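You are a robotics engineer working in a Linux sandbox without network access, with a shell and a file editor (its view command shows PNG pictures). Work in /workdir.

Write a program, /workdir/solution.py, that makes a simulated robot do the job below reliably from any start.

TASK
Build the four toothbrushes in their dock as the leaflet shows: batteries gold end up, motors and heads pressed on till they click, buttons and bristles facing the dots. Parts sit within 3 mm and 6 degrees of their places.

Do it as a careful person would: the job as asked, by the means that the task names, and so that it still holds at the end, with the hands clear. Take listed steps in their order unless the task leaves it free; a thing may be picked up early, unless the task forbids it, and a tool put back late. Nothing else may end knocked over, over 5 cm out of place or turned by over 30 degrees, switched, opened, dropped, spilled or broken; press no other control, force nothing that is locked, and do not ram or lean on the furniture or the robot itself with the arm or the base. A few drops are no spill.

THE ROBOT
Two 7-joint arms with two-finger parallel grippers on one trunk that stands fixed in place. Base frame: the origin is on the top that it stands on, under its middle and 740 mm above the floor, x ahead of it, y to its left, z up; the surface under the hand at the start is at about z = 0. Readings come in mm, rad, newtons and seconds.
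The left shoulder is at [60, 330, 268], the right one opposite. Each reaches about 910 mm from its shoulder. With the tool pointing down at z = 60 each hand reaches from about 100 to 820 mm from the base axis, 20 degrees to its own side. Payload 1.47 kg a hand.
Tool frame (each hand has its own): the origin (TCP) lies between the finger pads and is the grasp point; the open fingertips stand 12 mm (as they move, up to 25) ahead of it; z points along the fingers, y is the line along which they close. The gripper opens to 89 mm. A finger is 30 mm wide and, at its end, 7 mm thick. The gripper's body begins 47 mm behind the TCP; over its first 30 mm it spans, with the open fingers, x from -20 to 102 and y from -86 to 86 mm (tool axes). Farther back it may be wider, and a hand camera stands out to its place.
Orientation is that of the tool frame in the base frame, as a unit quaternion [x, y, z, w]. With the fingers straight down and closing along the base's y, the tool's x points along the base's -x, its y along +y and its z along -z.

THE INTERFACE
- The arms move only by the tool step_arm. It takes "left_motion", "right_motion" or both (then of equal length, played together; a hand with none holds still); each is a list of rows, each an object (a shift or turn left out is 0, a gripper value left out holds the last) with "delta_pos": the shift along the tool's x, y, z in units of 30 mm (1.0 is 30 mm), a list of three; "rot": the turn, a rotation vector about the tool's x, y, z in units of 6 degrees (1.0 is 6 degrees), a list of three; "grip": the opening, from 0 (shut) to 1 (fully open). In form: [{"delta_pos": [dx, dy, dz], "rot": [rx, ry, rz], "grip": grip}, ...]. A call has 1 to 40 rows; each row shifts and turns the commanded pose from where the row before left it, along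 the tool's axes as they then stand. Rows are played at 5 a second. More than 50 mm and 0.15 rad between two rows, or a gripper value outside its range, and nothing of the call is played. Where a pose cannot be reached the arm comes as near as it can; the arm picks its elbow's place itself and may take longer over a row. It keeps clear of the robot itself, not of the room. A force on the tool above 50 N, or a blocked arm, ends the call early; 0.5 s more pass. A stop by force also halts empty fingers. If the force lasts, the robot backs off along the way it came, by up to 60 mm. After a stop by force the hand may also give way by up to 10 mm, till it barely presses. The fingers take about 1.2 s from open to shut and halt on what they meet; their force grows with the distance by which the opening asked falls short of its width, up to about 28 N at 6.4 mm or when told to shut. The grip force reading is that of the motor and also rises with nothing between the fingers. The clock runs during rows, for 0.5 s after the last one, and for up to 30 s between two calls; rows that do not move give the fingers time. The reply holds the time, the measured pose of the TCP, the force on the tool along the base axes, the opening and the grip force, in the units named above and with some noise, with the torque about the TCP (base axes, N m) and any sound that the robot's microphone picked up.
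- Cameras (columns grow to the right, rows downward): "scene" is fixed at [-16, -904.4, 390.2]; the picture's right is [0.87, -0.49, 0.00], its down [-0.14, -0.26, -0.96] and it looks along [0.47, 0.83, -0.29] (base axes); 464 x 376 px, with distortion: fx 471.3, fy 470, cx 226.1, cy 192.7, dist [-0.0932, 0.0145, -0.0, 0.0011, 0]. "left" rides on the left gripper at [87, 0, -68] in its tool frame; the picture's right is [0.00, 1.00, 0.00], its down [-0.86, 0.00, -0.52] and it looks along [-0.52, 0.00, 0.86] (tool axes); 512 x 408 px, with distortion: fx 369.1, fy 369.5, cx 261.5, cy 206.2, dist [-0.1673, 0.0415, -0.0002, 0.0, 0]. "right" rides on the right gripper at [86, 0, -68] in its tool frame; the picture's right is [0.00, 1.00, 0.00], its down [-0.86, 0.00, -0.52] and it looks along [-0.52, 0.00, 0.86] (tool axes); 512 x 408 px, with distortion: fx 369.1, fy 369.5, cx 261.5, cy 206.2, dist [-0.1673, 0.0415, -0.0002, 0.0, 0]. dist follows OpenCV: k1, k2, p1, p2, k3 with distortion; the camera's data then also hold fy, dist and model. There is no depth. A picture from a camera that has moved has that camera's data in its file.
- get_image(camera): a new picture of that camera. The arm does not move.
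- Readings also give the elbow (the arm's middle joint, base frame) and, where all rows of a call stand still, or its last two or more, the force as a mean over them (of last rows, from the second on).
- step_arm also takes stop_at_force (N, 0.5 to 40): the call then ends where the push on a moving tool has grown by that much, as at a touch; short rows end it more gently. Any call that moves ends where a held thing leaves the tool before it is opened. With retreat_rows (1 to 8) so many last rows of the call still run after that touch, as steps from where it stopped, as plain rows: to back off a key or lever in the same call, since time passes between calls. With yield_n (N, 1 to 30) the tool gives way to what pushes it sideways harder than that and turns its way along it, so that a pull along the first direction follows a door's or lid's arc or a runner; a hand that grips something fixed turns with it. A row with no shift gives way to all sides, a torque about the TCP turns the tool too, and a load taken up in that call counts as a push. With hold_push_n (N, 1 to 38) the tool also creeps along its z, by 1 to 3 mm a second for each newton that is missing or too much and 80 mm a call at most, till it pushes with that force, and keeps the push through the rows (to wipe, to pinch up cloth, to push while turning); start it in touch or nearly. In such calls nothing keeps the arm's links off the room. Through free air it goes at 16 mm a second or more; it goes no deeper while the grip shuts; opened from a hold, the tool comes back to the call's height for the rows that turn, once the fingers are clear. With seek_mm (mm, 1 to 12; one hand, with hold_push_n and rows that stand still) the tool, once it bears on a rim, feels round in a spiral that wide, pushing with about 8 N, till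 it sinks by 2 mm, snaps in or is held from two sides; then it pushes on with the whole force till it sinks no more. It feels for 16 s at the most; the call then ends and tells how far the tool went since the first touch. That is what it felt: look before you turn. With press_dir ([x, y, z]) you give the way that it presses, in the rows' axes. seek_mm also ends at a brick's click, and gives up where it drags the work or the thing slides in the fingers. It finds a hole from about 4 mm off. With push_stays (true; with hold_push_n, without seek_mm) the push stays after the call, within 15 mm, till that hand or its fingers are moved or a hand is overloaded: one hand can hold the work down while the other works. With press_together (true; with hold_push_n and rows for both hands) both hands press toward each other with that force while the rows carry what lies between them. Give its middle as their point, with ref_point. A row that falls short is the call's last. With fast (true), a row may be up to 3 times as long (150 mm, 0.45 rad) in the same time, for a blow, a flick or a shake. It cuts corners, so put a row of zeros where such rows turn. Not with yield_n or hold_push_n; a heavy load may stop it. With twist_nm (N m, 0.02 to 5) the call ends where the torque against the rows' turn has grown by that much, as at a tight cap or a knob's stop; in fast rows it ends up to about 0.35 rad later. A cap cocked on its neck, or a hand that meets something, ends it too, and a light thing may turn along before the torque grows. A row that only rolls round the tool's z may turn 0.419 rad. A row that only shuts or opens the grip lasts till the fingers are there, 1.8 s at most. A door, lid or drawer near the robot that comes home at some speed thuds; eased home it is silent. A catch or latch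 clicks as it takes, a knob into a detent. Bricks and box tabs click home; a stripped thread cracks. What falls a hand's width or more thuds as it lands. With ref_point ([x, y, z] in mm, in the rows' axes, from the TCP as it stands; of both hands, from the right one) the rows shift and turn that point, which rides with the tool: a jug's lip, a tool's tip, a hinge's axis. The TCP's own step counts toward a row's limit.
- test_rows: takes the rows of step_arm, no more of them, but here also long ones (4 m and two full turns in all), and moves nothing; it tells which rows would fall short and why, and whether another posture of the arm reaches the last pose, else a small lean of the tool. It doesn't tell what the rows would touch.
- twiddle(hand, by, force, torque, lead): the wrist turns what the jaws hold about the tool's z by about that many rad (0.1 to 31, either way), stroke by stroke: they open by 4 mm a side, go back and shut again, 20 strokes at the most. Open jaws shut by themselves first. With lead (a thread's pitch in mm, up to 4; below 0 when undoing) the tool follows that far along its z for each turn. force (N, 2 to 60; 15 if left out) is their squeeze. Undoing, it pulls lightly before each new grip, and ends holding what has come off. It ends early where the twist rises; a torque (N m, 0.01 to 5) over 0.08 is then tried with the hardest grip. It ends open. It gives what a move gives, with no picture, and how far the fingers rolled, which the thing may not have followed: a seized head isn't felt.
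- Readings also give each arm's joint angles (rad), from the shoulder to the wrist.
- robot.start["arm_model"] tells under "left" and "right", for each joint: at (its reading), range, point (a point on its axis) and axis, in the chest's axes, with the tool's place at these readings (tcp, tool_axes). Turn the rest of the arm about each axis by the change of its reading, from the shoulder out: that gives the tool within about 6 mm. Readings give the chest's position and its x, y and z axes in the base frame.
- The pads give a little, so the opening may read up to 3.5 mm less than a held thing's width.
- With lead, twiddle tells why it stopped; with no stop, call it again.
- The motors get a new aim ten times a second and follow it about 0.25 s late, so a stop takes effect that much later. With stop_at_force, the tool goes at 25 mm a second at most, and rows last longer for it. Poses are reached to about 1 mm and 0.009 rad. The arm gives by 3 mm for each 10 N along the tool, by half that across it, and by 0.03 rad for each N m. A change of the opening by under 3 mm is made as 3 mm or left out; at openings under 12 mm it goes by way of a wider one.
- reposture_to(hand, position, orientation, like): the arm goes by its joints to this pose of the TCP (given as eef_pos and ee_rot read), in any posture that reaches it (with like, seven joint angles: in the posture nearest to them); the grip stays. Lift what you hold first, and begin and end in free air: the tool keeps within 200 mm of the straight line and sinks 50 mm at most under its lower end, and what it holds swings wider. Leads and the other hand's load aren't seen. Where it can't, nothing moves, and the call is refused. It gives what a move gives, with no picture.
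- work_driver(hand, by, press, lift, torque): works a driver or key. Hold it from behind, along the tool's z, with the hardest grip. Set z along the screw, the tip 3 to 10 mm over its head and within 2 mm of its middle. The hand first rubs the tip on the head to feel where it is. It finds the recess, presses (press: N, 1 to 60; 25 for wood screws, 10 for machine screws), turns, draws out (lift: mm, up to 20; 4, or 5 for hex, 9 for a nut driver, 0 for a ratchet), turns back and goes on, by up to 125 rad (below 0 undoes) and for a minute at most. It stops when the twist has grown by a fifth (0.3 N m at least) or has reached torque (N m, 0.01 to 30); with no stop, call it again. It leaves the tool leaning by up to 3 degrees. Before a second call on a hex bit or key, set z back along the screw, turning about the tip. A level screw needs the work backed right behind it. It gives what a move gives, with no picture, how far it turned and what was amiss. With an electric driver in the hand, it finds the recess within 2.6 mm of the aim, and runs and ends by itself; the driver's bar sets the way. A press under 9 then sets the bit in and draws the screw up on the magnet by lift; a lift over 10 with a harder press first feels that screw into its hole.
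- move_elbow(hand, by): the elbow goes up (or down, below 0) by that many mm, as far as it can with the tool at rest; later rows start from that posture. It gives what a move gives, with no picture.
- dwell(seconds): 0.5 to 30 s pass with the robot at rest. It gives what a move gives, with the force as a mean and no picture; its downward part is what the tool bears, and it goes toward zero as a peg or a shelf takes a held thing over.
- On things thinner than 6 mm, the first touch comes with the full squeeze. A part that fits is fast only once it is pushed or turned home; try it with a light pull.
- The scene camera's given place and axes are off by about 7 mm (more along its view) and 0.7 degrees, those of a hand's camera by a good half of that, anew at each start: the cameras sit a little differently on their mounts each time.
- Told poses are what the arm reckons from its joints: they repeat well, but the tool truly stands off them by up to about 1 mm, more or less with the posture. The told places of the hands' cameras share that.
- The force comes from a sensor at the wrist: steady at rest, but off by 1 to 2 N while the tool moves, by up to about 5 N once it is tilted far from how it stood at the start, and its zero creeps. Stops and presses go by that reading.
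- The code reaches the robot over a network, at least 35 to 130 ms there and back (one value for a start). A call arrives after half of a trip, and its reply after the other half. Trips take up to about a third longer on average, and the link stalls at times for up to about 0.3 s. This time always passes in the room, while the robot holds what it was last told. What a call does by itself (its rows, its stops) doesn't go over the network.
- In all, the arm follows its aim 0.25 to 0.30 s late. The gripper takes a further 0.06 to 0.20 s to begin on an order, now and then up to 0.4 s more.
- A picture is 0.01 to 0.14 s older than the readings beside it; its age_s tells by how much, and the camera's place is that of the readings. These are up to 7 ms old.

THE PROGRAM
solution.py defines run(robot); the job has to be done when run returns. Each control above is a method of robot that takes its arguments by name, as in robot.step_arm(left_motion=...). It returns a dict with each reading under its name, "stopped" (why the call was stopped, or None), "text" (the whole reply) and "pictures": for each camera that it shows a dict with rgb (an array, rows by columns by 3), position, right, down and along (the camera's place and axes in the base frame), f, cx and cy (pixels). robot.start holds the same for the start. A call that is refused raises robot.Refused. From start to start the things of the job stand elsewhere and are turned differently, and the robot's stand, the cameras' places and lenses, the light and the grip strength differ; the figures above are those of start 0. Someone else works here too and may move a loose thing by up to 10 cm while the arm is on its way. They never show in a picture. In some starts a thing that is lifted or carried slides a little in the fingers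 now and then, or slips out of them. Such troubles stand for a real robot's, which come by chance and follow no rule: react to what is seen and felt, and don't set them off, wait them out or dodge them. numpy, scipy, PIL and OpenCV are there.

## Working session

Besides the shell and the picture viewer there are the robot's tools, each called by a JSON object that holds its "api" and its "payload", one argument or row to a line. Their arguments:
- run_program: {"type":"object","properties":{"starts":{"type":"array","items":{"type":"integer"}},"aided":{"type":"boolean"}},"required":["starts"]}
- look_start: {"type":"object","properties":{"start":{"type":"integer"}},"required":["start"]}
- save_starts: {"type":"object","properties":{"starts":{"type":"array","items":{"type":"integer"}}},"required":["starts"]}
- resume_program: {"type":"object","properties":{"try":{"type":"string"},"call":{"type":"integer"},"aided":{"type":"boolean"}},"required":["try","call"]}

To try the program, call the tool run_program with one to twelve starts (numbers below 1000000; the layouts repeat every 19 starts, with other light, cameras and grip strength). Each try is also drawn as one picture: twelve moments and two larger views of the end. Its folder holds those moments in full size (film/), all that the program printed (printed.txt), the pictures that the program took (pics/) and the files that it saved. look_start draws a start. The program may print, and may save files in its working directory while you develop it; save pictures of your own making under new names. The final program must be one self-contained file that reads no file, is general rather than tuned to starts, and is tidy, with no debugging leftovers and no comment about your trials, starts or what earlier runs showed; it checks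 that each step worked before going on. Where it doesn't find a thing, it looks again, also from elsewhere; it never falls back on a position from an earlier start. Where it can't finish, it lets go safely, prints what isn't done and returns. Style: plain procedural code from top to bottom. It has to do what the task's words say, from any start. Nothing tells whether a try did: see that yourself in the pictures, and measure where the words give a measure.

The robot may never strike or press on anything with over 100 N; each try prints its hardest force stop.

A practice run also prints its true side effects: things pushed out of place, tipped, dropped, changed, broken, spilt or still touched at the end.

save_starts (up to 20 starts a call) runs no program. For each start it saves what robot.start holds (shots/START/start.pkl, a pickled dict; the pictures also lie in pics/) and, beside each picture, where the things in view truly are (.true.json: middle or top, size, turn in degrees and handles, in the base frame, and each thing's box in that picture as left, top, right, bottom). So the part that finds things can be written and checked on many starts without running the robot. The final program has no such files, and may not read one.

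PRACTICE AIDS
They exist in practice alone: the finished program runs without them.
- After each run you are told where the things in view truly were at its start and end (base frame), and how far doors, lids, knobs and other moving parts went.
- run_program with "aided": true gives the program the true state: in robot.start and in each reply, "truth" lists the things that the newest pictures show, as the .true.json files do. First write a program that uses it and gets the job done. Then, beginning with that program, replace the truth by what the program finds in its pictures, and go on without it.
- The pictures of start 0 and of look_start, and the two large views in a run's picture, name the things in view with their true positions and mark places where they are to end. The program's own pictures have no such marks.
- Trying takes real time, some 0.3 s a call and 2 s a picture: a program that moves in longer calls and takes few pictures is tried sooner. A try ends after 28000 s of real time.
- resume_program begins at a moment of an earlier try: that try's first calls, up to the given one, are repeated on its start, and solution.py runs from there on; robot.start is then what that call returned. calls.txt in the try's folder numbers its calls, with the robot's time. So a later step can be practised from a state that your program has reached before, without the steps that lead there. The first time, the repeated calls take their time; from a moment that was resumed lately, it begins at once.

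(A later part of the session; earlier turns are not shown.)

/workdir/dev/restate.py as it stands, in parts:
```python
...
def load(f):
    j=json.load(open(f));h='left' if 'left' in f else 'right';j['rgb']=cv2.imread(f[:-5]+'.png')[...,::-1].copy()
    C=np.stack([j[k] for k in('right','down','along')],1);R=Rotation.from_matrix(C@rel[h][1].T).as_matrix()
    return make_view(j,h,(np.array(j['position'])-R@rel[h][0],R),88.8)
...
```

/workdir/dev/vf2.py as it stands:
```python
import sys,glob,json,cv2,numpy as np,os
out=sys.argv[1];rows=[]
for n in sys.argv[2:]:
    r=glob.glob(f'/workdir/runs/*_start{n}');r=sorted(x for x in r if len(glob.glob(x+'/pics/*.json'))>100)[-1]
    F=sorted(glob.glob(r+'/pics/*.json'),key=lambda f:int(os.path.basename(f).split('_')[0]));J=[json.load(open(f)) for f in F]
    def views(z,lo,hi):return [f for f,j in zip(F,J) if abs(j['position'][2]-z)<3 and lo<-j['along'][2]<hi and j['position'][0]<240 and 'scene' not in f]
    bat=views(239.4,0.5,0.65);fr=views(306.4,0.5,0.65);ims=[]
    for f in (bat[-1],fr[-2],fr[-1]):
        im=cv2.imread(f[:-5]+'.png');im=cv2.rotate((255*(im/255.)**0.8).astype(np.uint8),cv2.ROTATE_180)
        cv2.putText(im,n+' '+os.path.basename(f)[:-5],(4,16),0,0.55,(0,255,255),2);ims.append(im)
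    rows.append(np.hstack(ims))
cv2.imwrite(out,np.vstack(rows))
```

View /workdir/v/e1.png

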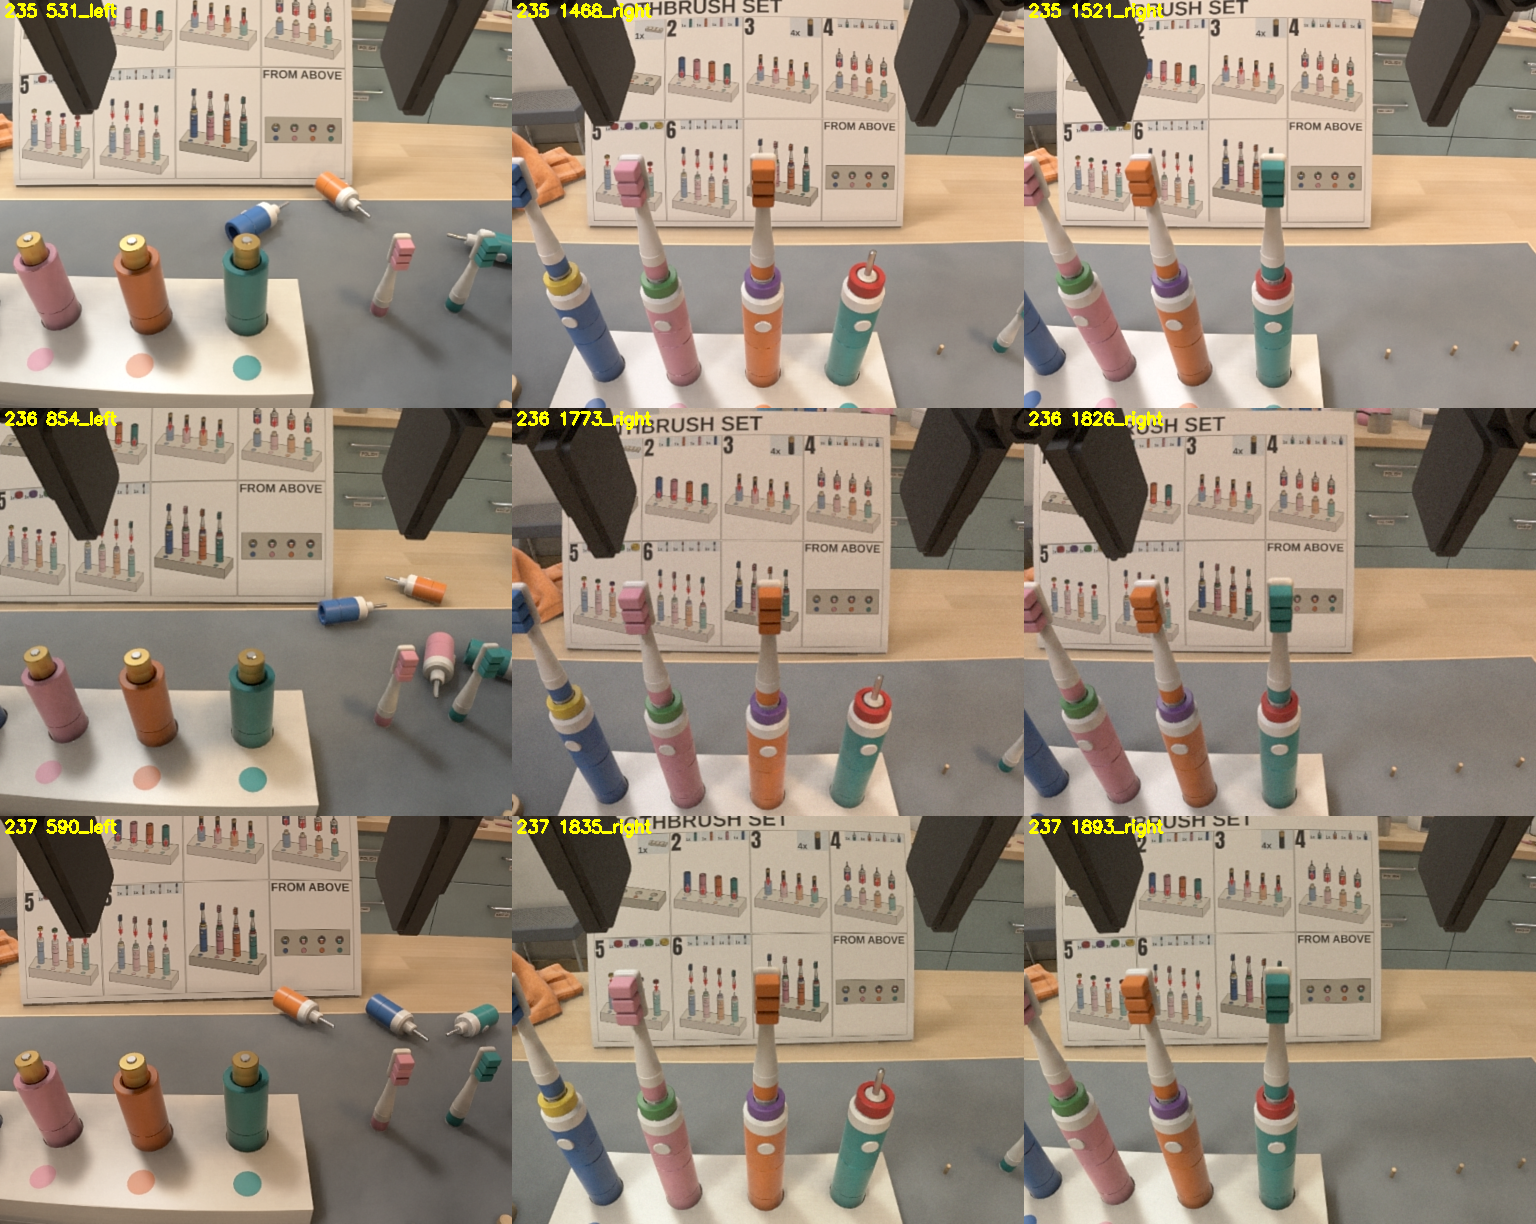

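View /workdir/v/e2.png

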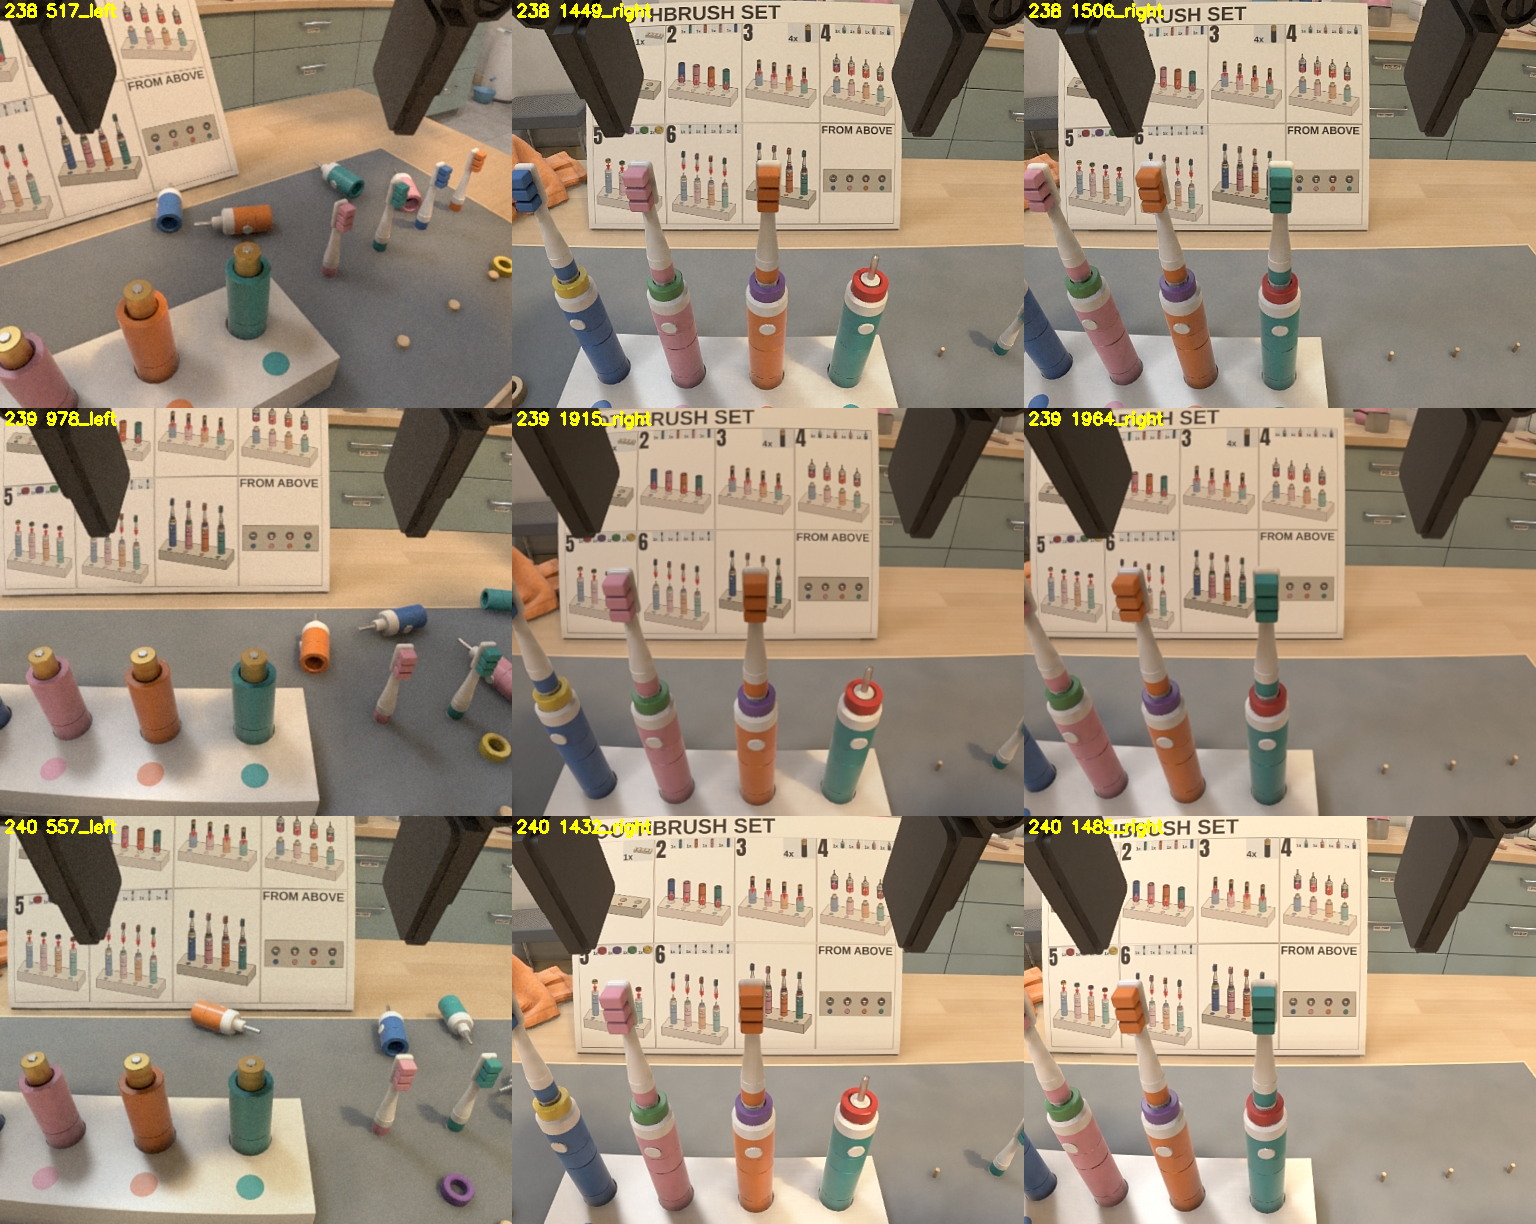

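{"api": "run_program", "payload": {
  "starts": [247,248,249,250,251,252]
}}

```text
start 247: the program ran to its end; ended at 1896 s after 1389 calls; force stops 0; side effects: none; picture: runs/069_start247/film.png
truly, at the start (base frame, mm): blue brush handle middle [473.0, 361.0, 51.0], turned 11.0 degrees; toothbrush battery middle [276.0, 158.0, 37.0], turned -45.0 degrees; yellow name ring middle [234.0, -310.0, 17.0], turned 172.0 degrees; pink brush handle middle [509.0, -49.0, 51.0], turned 148.0 degrees; toothbrush battery middle [313.0, 249.0, 37.0], turned -119.0 degrees; green name ring middle [305.0, -305.0, 17.0], turned 94.0 degrees; orange brush handle middle [368.0, 240.0, 51.0], turned 146.0 degrees; toothbrush battery middle [317.0, 284.0, 37.0], turned -90.0 degrees; purple name ring middle [211.0, -157.0, 17.0], turned 160.0 degrees; teal brush handle middle [353.0, 321.0, 51.0], turned -176.0 degrees; toothbrush battery middle [245.0, 164.0, 37.0], turned 81.0 degrees; red name ring middle [235.0, -234.0, 17.0], turned 25.0 degrees; blue brush motor middle [483.0, -279.0, 25.0], turned 50.0 degrees; blue brush head middle [360.0, -344.0, 50.0], turned -90.0 degrees; pink brush motor middle [434.0, -418.0, 25.0], turned 159.0 degrees; pink brush head middle [360.0, -220.0, 50.0], turned -90.0 degrees
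truly, at the end (base frame, mm): blue brush handle middle [329.0, 61.0, 59.0], turned 11.0 degrees; toothbrush battery middle [329.0, 1.0, 87.0], turned -38.0 degrees; yellow name ring middle [329.0, 60.0, 149.0], turned 174.0 degrees; pink brush handle middle [330.0, 1.0, 59.0], turned 145.0 degrees; toothbrush battery middle [330.0, -120.0, 87.0], turned -115.0 degrees; green name ring middle [329.0, 0.0, 149.0], turned 92.0 degrees; orange brush handle middle [331.0, -59.0, 59.0], turned 143.0 degrees; toothbrush battery middle [330.0, -59.0, 87.0], turned -147.0 degrees; purple name ring middle [330.0, -59.0, 149.0], turned 85.0 degrees; teal brush handle middle [330.0, -119.0, 59.0], turned -177.0 degrees; red name ring middle [330.0, -119.0, 149.0], turned 26.0 degrees; blue brush motor middle [329.0, 61.0, 135.0], turned -89.0 degrees; blue brush head middle [327.0, 61.0, 192.0], turned -90.0 degrees; pink brush motor middle [330.0, 1.0, 135.0], turned -89.0 degrees; pink brush head middle [327.0, 0.0, 192.0], turned -90.0 degrees; orange brush motor middle [331.0, -59.0, 135.0], turned -88.0 degrees
All four toothbrushes are built.

start 248: the program ran to its end; ended at 2282 s after 1555 calls; force stops 0; side effects: none; picture: runs/069_start248/film.png
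truly, at the start (base frame, mm): blue brush handle middle [368.0, 361.0, 51.0], turned -169.0 degrees; toothbrush battery middle [317.0, 260.0, 37.0], turned -90.0 degrees; yellow name ring middle [195.0, -278.0, 5.0], turned -80.0 degrees; pink brush handle middle [550.0, 102.0, 35.0], turned -64.0 degrees; toothbrush battery middle [264.0, 259.0, 37.0], turned -121.0 degrees; green name ring middle [211.0, -196.0, 17.0], turned -75.0 degrees; orange brush handle middle [494.0, 399.0, 51.0], turned -174.0 degrees; toothbrush battery middle [305.0, 417.0, 37.0], turned 103.0 degrees; purple name ring middle [223.0, -144.0, 17.0], turned 101.0 degrees; teal brush handle middle [344.0, 303.0, 51.0], turned -40.0 degrees; toothbrush battery middle [311.0, 497.0, 25.0], turned -165.0 degrees; red name ring middle [242.0, -30.0, 17.0], turned 103.0 degrees; blue brush motor middle [513.0, -90.0, 24.0], turned -166.0 degrees; blue brush head middle [360.0, -244.0, 50.0], turned -90.0 degrees; pink brush motor middle [394.0, -311.0, 24.0], turned 136.0 degrees; pink brush head middle [360.0, -120.0, 50.0], turned -90.0 degrees
truly, at the end (base frame, mm): blue brush handle middle [330.0, 161.0, 59.0], turned 178.0 degrees; yellow name ring middle [329.0, 160.0, 149.0], turned -177.0 degrees; pink brush handle middle [330.0, 101.0, 59.0], turned -56.0 degrees; green name ring middle [330.0, 101.0, 149.0], turned -143.0 degrees; orange brush handle middle [330.0, 41.0, 59.0], turned -179.0 degrees; purple name ring middle [329.0, 40.0, 149.0], turned 101.0 degrees; teal brush handle middle [330.0, -19.0, 59.0], turned -38.0 degrees; red name ring middle [330.0, -20.0, 149.0], turned 105.0 degrees; blue brush motor middle [330.0, 161.0, 135.0], turned -90.0 degrees; blue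 brush head middle [327.0, 160.0, 192.0], turned -89.0 degrees; pink brush motor middle [330.0, 101.0, 135.0], turned -90.0 degrees; pink brush head middle [327.0, 101.0, 192.0], turned -89.0 degrees; orange brush motor middle [330.0, 41.0, 135.0], turned -89.0 degrees; orange brush head middle [327.0, 40.0, 192.0], turned -90.0 degrees; teal brush motor middle [330.0, -19.0, 135.0], turned -89.0 degrees; teal brush head middle [328.0, -20.0, 192.0], turned -90.0 degrees
Setback: the green ring cannot be brought to its place
All four toothbrushes are built.

start 249: the program ran to its end; ended at 2037 s after 1518 calls; force stops 0; side effects: none; picture: runs/069_start249/film.png
truly, at the start (base frame, mm): blue brush handle middle [404.0, 281.0, 51.0], turned 5.0 degrees; yellow name ring middle [272.0, -470.0, 17.0], turned 178.0 degrees; pink brush handle middle [405.0, -1.0, 51.0], turned 85.0 degrees; green name ring middle [191.0, -370.0, 17.0], turned 95.0 degrees; orange brush handle middle [320.0, 186.0, 51.0], turned 114.0 degrees; purple name ring middle [197.0, -222.0, 17.0], turned 86.0 degrees; teal brush handle middle [343.0, 262.0, 51.0], turned -60.0 degrees; red name ring middle [186.0, -171.0, 17.0], turned -20.0 degrees; blue brush motor middle [439.0, -283.0, 24.0], turned 130.0 degrees; blue brush head middle [310.0, -394.0, 50.0], turned -90.0 degrees; pink brush motor middle [420.0, -577.0, 13.0], turned 61.0 degrees; pink brush head middle [310.0, -270.0, 50.0], turned -90.0 degrees; orange brush motor middle [455.0, -200.0, 24.0], turned 179.0 degrees; orange brush head middle [310.0, -456.0, 50.0], turned -90.0 degrees; teal brush motor middle [366.0, -515.0, 16.0], turned -133.0 degrees; teal brush head middle [310.0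, -332.0, 50.0], turned -90.0 degrees
truly, at the end (base frame, mm): blue brush handle middle [280.0, 10.0, 59.0], turned 2.0 degrees; toothbrush battery middle [280.0, -109.0, 87.0], turned -140.0 degrees; yellow name ring middle [280.0, 11.0, 149.0], turned 179.0 degrees; pink brush handle middle [280.0, -49.0, 59.0], turned 82.0 degrees; green name ring middle [279.0, -50.0, 149.0], turned -9.0 degrees; orange brush handle middle [280.0, -109.0, 59.0], turned 113.0 degrees; toothbrush battery middle [280.0, -170.0, 87.0], turned -9.0 degrees; purple name ring middle [280.0, -110.0, 149.0], turned 89.0 degrees; teal brush handle middle [280.0, -169.0, 59.0], turned -61.0 degrees; toothbrush battery middle [279.0, -50.0, 87.0], turned -9.0 degrees; red name ring middle [280.0, -169.0, 149.0], turned -14.0 degrees; blue brush motor middle [280.0, 10.0, 135.0], turned -90.0 degrees; blue brush head middle [278.0, 10.0, 192.0], turned -89.0 degrees; pink brush motor middle [280.0, -49.0, 135.0], turned -88.0 degrees; pink brush head middle [277.0, -49.0, 192.0], turned -91.0 degrees; orange brush motor middle [280.0, -109.0, 135.0], turned -89.0 degrees
Setback: the fingers missed the red ring
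All four toothbrushes are built.

start 250: the program ran to its end; ended at 2459 s after 1751 calls; force stops 0; side effects: none; picture: runs/069_start250/film.png
truly, at the start (base frame, mm): blue brush handle middle [451.0, 418.0, 51.0], turned -165.0 degrees; toothbrush battery middle [199.0, 210.0, 25.0], turned -94.0 degrees; yellow name ring middle [239.0, -322.0, 17.0], turned -178.0 degrees; pink brush handle middle [410.0, 34.0, 51.0], turned 1.0 degrees; toothbrush battery middle [308.0, 423.0, 37.0], turned 75.0 degrees; green name ring middle [327.0, -384.0, 17.0], turned -4.0 degrees; orange brush handle middle [497.0, 286.0, 51.0], turned 178.0 degrees; toothbrush battery middle [309.0, 362.0, 37.0], turned 97.0 degrees; purple name ring middle [314.0, -224.0, 17.0], turned 77.0 degrees; teal brush handle middle [353.0, 310.0, 51.0], turned 167.0 degrees; toothbrush battery middle [303.0, 231.0, 37.0], turned 62.0 degrees; red name ring middle [236.0, -100.0, 17.0], turned -54.0 degrees; blue brush motor middle [452.0, -124.0, 25.0], turned -177.0 degrees; blue brush head middle [360.0, -294.0, 50.0], turned -90.0 degrees; pink brush motor middle [466.0, -265.0, 25.0], turned 118.0 degrees; pink brush head middle [360.0, -170.0, 50.0], turned -90.0 degrees
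truly, at the end (base frame, mm): blue brush handle middle [331.0, 111.0, 59.0], turned -167.0 degrees; yellow name ring middle [330.0, 110.0, 149.0], turned -178.0 degrees; pink brush handle middle [330.0, 50.0, 59.0], turned 0.0 degrees; green name ring middle [330.0, 51.0, 149.0], turned 1.0 degrees; orange brush handle middle [330.0, -9.0, 59.0], turned -178.0 degrees; purple name ring middle [330.0, -10.0, 149.0], turned 78.0 degrees; teal brush handle middle [331.0, -69.0, 59.0], turned 166.0 degrees; red name ring middle [330.0, -70.0, 149.0], turned -52.0 degrees; blue brush motor middle [331.0, 111.0, 135.0], turned -90.0 degrees; blue brush head middle [328.0, 111.0, 192.0], turned -90.0 degrees; pink brush motor middle [330.0, 50.0, 135.0], turned -89.0 degrees; pink brush head middle [328.0, 50.0, 192.0], turned -90.0 degrees; orange brush motor middle [330.0, -9.0, 135.0], turned -88.0 degrees; orange brush head middle [328.0, -10.0, 192.0], turned -90.0 degrees; teal brush motor middle [331.0, -69.0, 135.0], turned -90.0 degrees; teal brush head middle [328.0, -70.0, 192.0], turned -90.0 degrees
Setback: the gold battery is not where it was
Setback: the orange motor slipped out of the fingers
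Setback: the green ring slipped out of the fingers
Setback: there is no way to grip the green ring
All four toothbrushes are built.

start 251: the program ran to its end; ended at 1952 s after 1445 calls; force stops 0; side effects: none; picture: runs/069_start251/film.png
truly, at the start (base frame, mm): blue brush handle middle [402.0, 222.0, 51.0], turned -141.0 degrees; toothbrush battery middle [234.0, 71.0, 37.0], turned -40.0 degrees; yellow name ring middle [247.0, -542.0, 17.0], turned -80.0 degrees; pink brush handle middle [478.0, 55.0, 51.0], turned -11.0 degrees; toothbrush battery middle [317.0, 122.0, 37.0], turned -90.0 degrees; green name ring middle [313.0, -405.0, 17.0], turned 75.0 degrees; orange brush handle middle [352.0, 64.0, 51.0], turned 165.0 degrees; toothbrush battery middle [279.0, 54.0, 37.0], turned 44.0 degrees; purple name ring middle [234.0, -346.0, 17.0], turned 123.0 degrees; teal brush handle middle [502.0, 248.0, 51.0], turned 69.0 degrees; toothbrush battery middle [317.0, 246.0, 37.0], turned -90.0 degrees; red name ring middle [306.0, -280.0, 17.0], turned -100.0 degrees; blue brush motor middle [480.0, -272.0, 24.0], turned -131.0 degrees; blue brush head middle [360.0, -444.0, 50.0], turned -90.0 degrees; pink brush motor middle [463.0, -566.0, 16.0], turned -15.0 degrees; pink brush head middle [360.0, -320.0, 50.0], turned -90.0 degrees
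truly, at the end (base frame, mm): blue brush handle middle [330.0, -39.0, 59.0], turned -144.0 degrees; toothbrush battery middle [330.0, -159.0, 87.0], turned -29.0 degrees; yellow name ring middle [330.0, -39.0, 149.0], turned -81.0 degrees; pink brush handle middle [331.0, -99.0, 59.0], turned -13.0 degrees; green name ring middle [330.0, -99.0, 149.0], turned 75.0 degrees; orange brush handle middle [330.0, -159.0, 59.0], turned 169.0 degrees; toothbrush battery middle [330.0, -99.0, 87.0], turned 48.0 degrees; purple name ring middle [330.0, -159.0, 149.0], turned 123.0 degrees; teal brush handle middle [330.0, -219.0, 59.0], turned 68.0 degrees; toothbrush battery middle [330.0, -219.0, 87.0], turned -87.0 degrees; red name ring middle [331.0, -219.0, 149.0], turned -25.0 degrees; blue brush motor middle [330.0, -39.0, 135.0], turned -89.0 degrees; blue brush head middle [328.0, -39.0, 192.0], turned -90.0 degrees; pink brush motor middle [331.0, -99.0, 135.0], turned -90.0 degrees; pink brush head middle [328.0, -99.0, 192.0], turned -90.0 degrees; orange brush motor middle [330.0, -159.0, 135.0], turned -88.0 degrees
All four toothbrushes are built.

start 252: the program ran to its end; ended at 2185 s after 1636 calls; force stops 0; side effects: none; picture: runs/069_start252/film.png
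truly, at the start (base frame, mm): blue brush handle middle [336.0, 349.0, 51.0], turned -144.0 degrees; toothbrush battery middle [191.0, -66.0, 37.0], turned -88.0 degrees; pink brush handle middle [412.0, 28.0, 51.0], turned 6.0 degrees; toothbrush battery middle [203.0, 226.0, 37.0], turned -171.0 degrees; green name ring middle [273.0, -350.0, 17.0], turned 96.0 degrees; orange brush handle middle [508.0, 307.0, 12.0], turned -107.0 degrees; toothbrush battery middle [263.0, 250.0, 37.0], turned 114.0 degrees; purple name ring middle [148.0, -106.0, 10.0], turned -92.0 degrees; teal brush handle middle [326.0, 432.0, 51.0], turned -26.0 degrees; toothbrush battery middle [267.0, 396.0, 37.0], turned -90.0 degrees; red name ring middle [184.0, -148.0, 17.0], turned -18.0 degrees; blue brush motor middle [444.0, -53.0, 24.0], turned 169.0 degrees; blue brush head middle [310.0, -294.0, 50.0], turned -90.0 degrees; pink brush motor middle [353.0, -287.0, 24.0], turned -166.0 degrees; pink brush head middle [310.0, -170.0, 50.0], turned -90.0 degrees; orange brush motor middle [391.0, -133.0, 24.0], turned 104.0 degrees
truly, at the end (base frame, mm): blue brush handle middle [280.0, 111.0, 59.0], turned -145.0 degrees; pink brush handle middle [281.0, 50.0, 59.0], turned 4.0 degrees; toothbrush battery middle [280.0, -9.0, 87.0], turned -168.0 degrees; green name ring middle [280.0, 50.0, 149.0], turned 80.0 degrees; orange brush handle middle [280.0, -10.0, 59.0], turned -66.0 degrees; toothbrush battery middle [279.0, 110.0, 87.0], turned 113.0 degrees; purple name ring middle [281.0, -10.0, 149.0], turned 130.0 degrees; teal brush handle middle [280.0, -69.0, 59.0], turned -28.0 degrees; toothbrush battery middle [280.0, 50.0, 87.0], turned -84.0 degrees; red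 name ring middle [280.0, -69.0, 149.0], turned -19.0 degrees; blue brush motor middle [280.0, 111.0, 135.0], turned -90.0 degrees; blue brush head middle [277.0, 111.0, 192.0], turned -89.0 degrees; pink brush motor middle [281.0, 50.0, 135.0], turned -89.0 degrees; pink brush head middle [278.0, 50.0, 192.0], turned -90.0 degrees; orange brush motor middle [280.0, -10.0, 135.0], turned -89.0 degrees; orange brush head middle [278.0, -10.0, 192.0], turned -89.0 degrees
Setback: the fingers missed the purple ring
All four toothbrushes are built.
```

```bash
cd /workdir; python3 dev/vf2.py v/e1.png 247 248 249; python3 dev/vf2.py v/e2.png 250 251 252; cmp solution.py final_068.py && echo same
```

```text
same
```

View /workdir/v/e1.png

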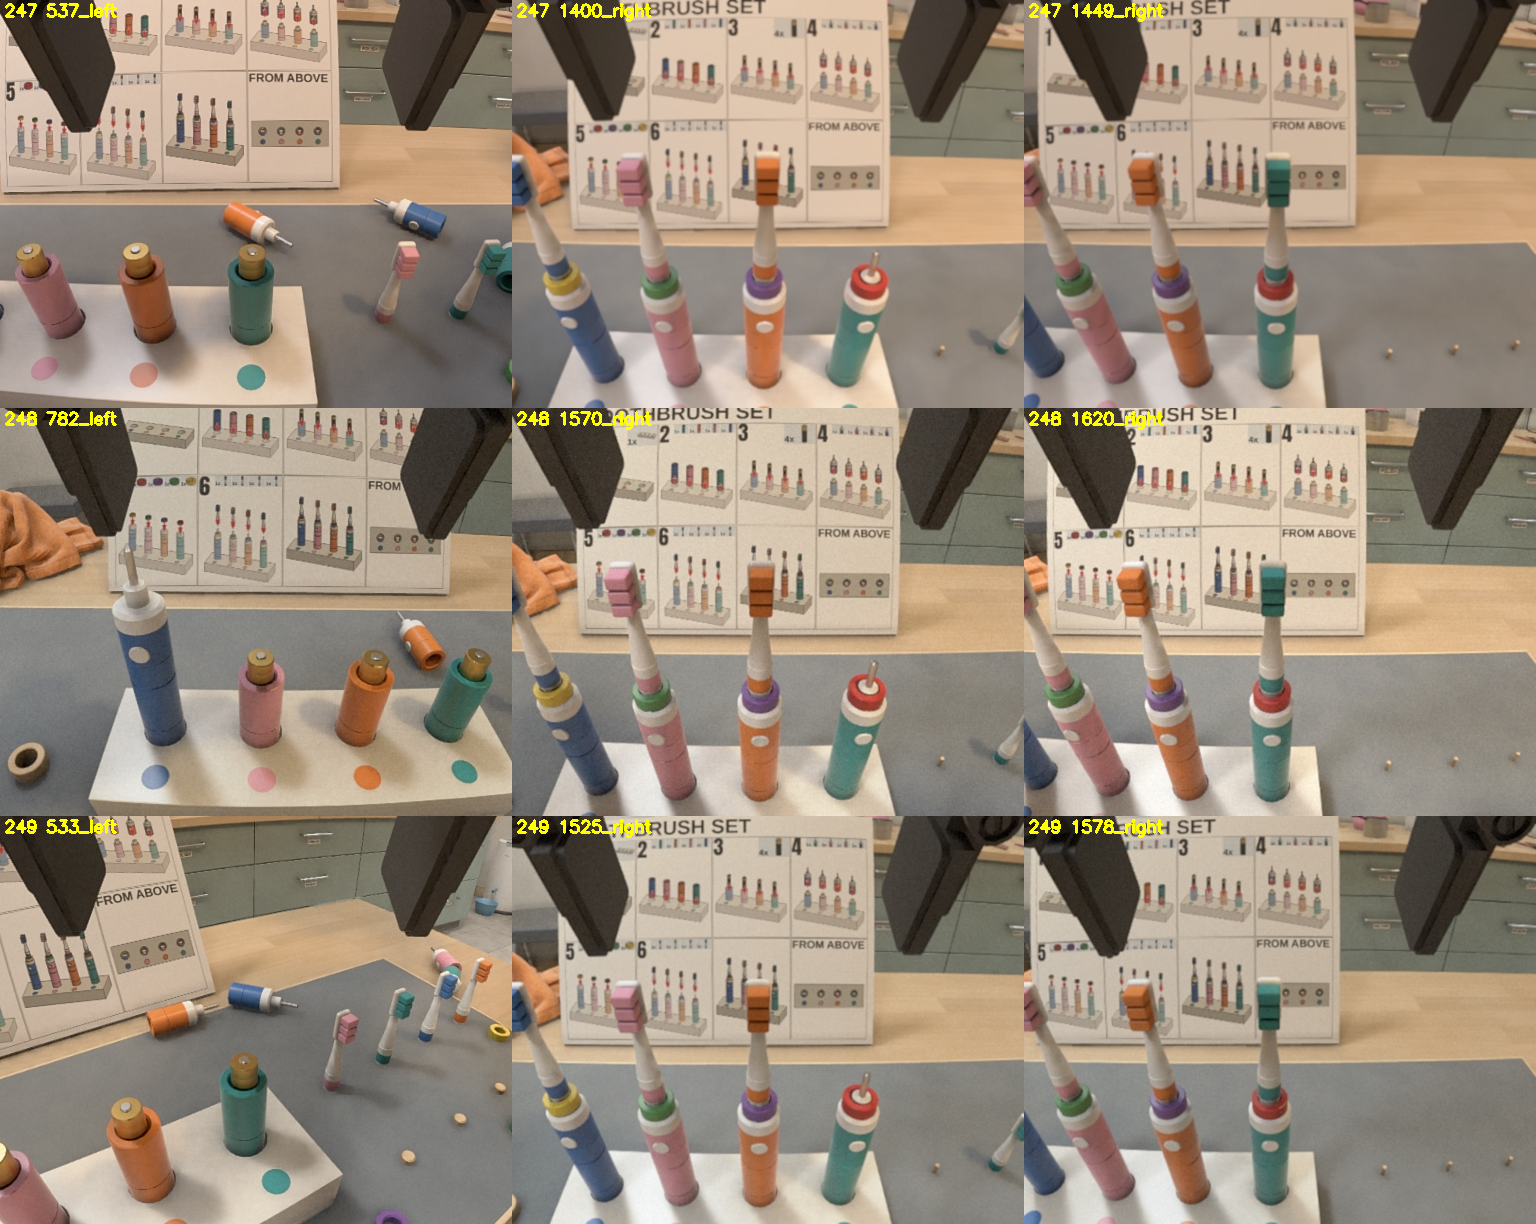

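View /workdir/v/e2.png

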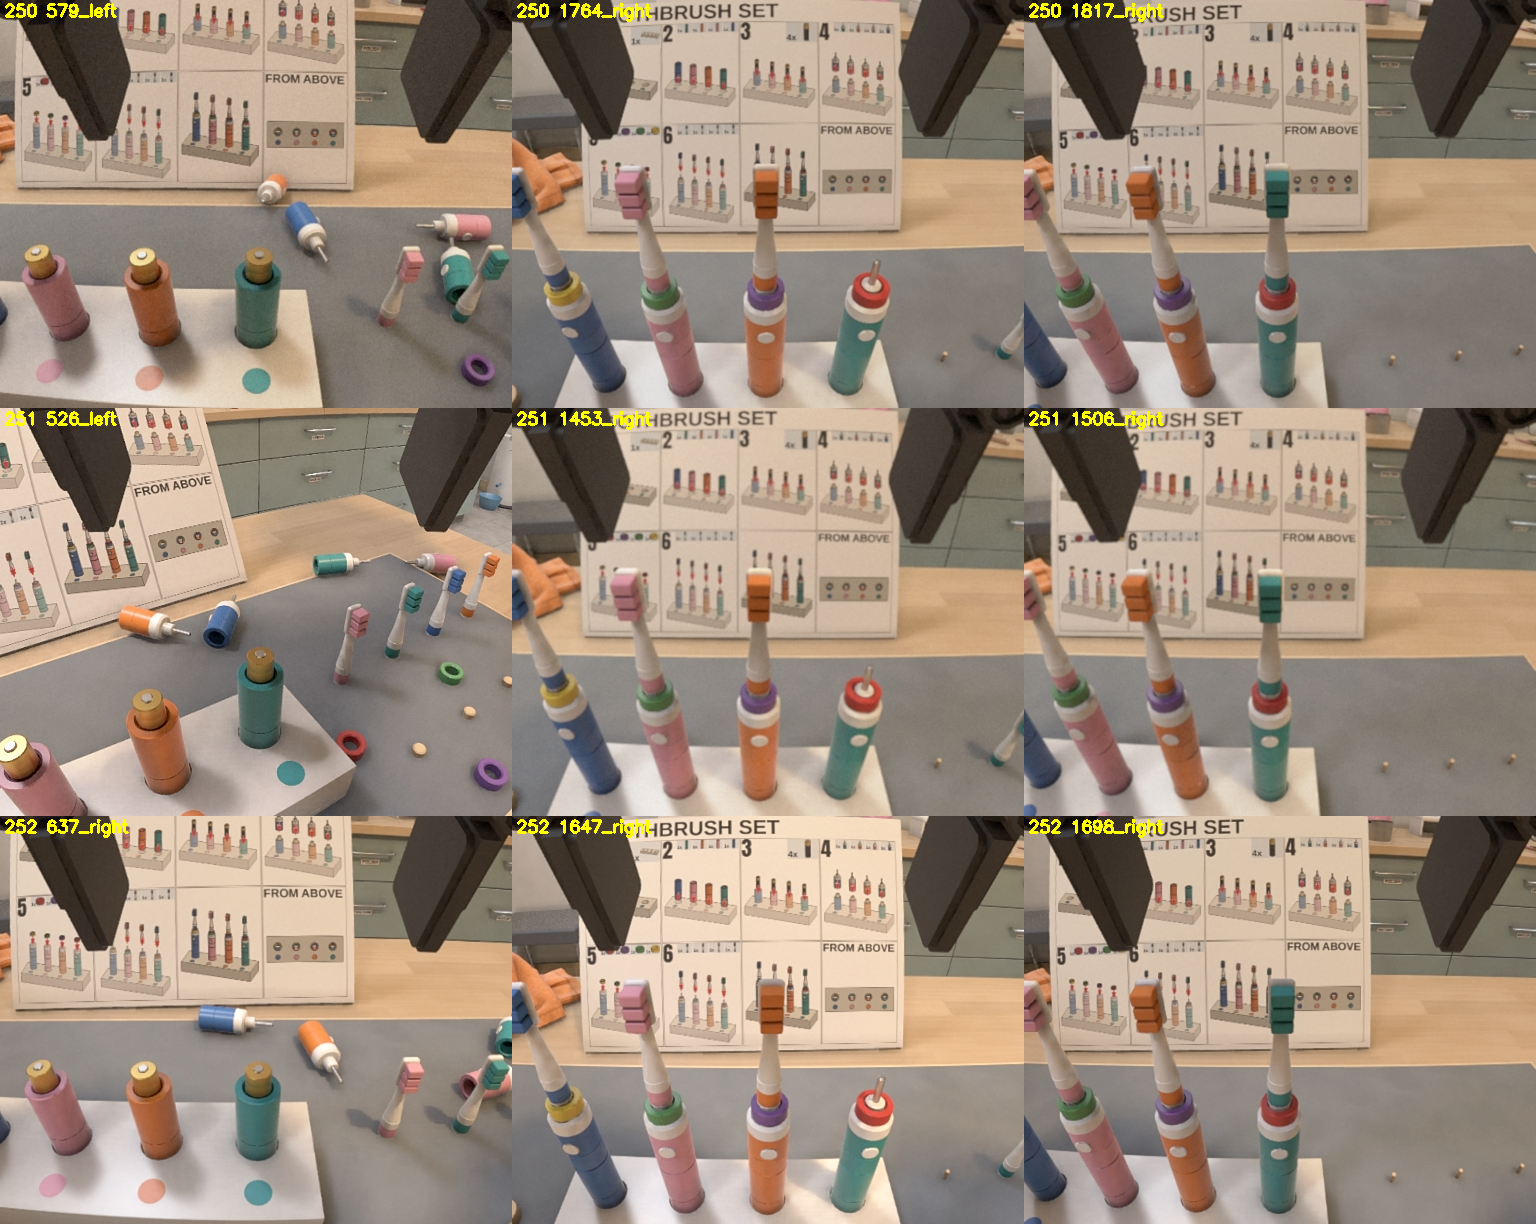

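```bash
cd /workdir; cat > dev/vb.py <<'E'
import sys,glob,json,cv2,numpy as np,os
out=sys.argv[1];ims=[]
for n in sys.argv[2:]:
    r=glob.glob(f'/workdir/runs/*_start{n}');r=sorted(x for x in r if len(glob.glob(x+'/pics/*.json'))>100)[-1]
    F=sorted(glob.glob(r+'/pics/*.json'),key=lambda f:int(os.path.basename(f).split('_')[0]));J=[json.load(open(f)) for f in F]
    bat=[(f,j) for f,j in zip(F,J) if abs(j['position'][2]-239.4)<3 and 0.5<-j['along'][2]<0.65 and j['position'][0]<240 and 'scene' not in f]
    top=max(j['position'][1] for f,j in bat)
    f=[f for f,j in bat if j['position'][1]>top-70][-1]
    im=cv2.imread(f[:-5]+'.png');im=cv2.rotate((255*(im/255.)**0.8).astype(np.uint8),cv2.ROTATE_180)[130:]
    cv2.putText(im,n+' '+os.path.basename(f)[:-5],(4,16),0,0.55,(0,255,255),2);ims.append(im)
while len(ims)%3:ims.append(ims[0]*0)
cv2.imwrite(out,np.vstack([np.hstack(ims[i:i+3]) for i in range(0,len(ims),3)]))
E
python3 dev/vb.py v/e3.png 235 236 237 238 239 240 247 248 249 250 251 252; ls -d runs/*_start{253,260,261,262,282,264,284} 2>/dev/null
```

```text
(no output)
```

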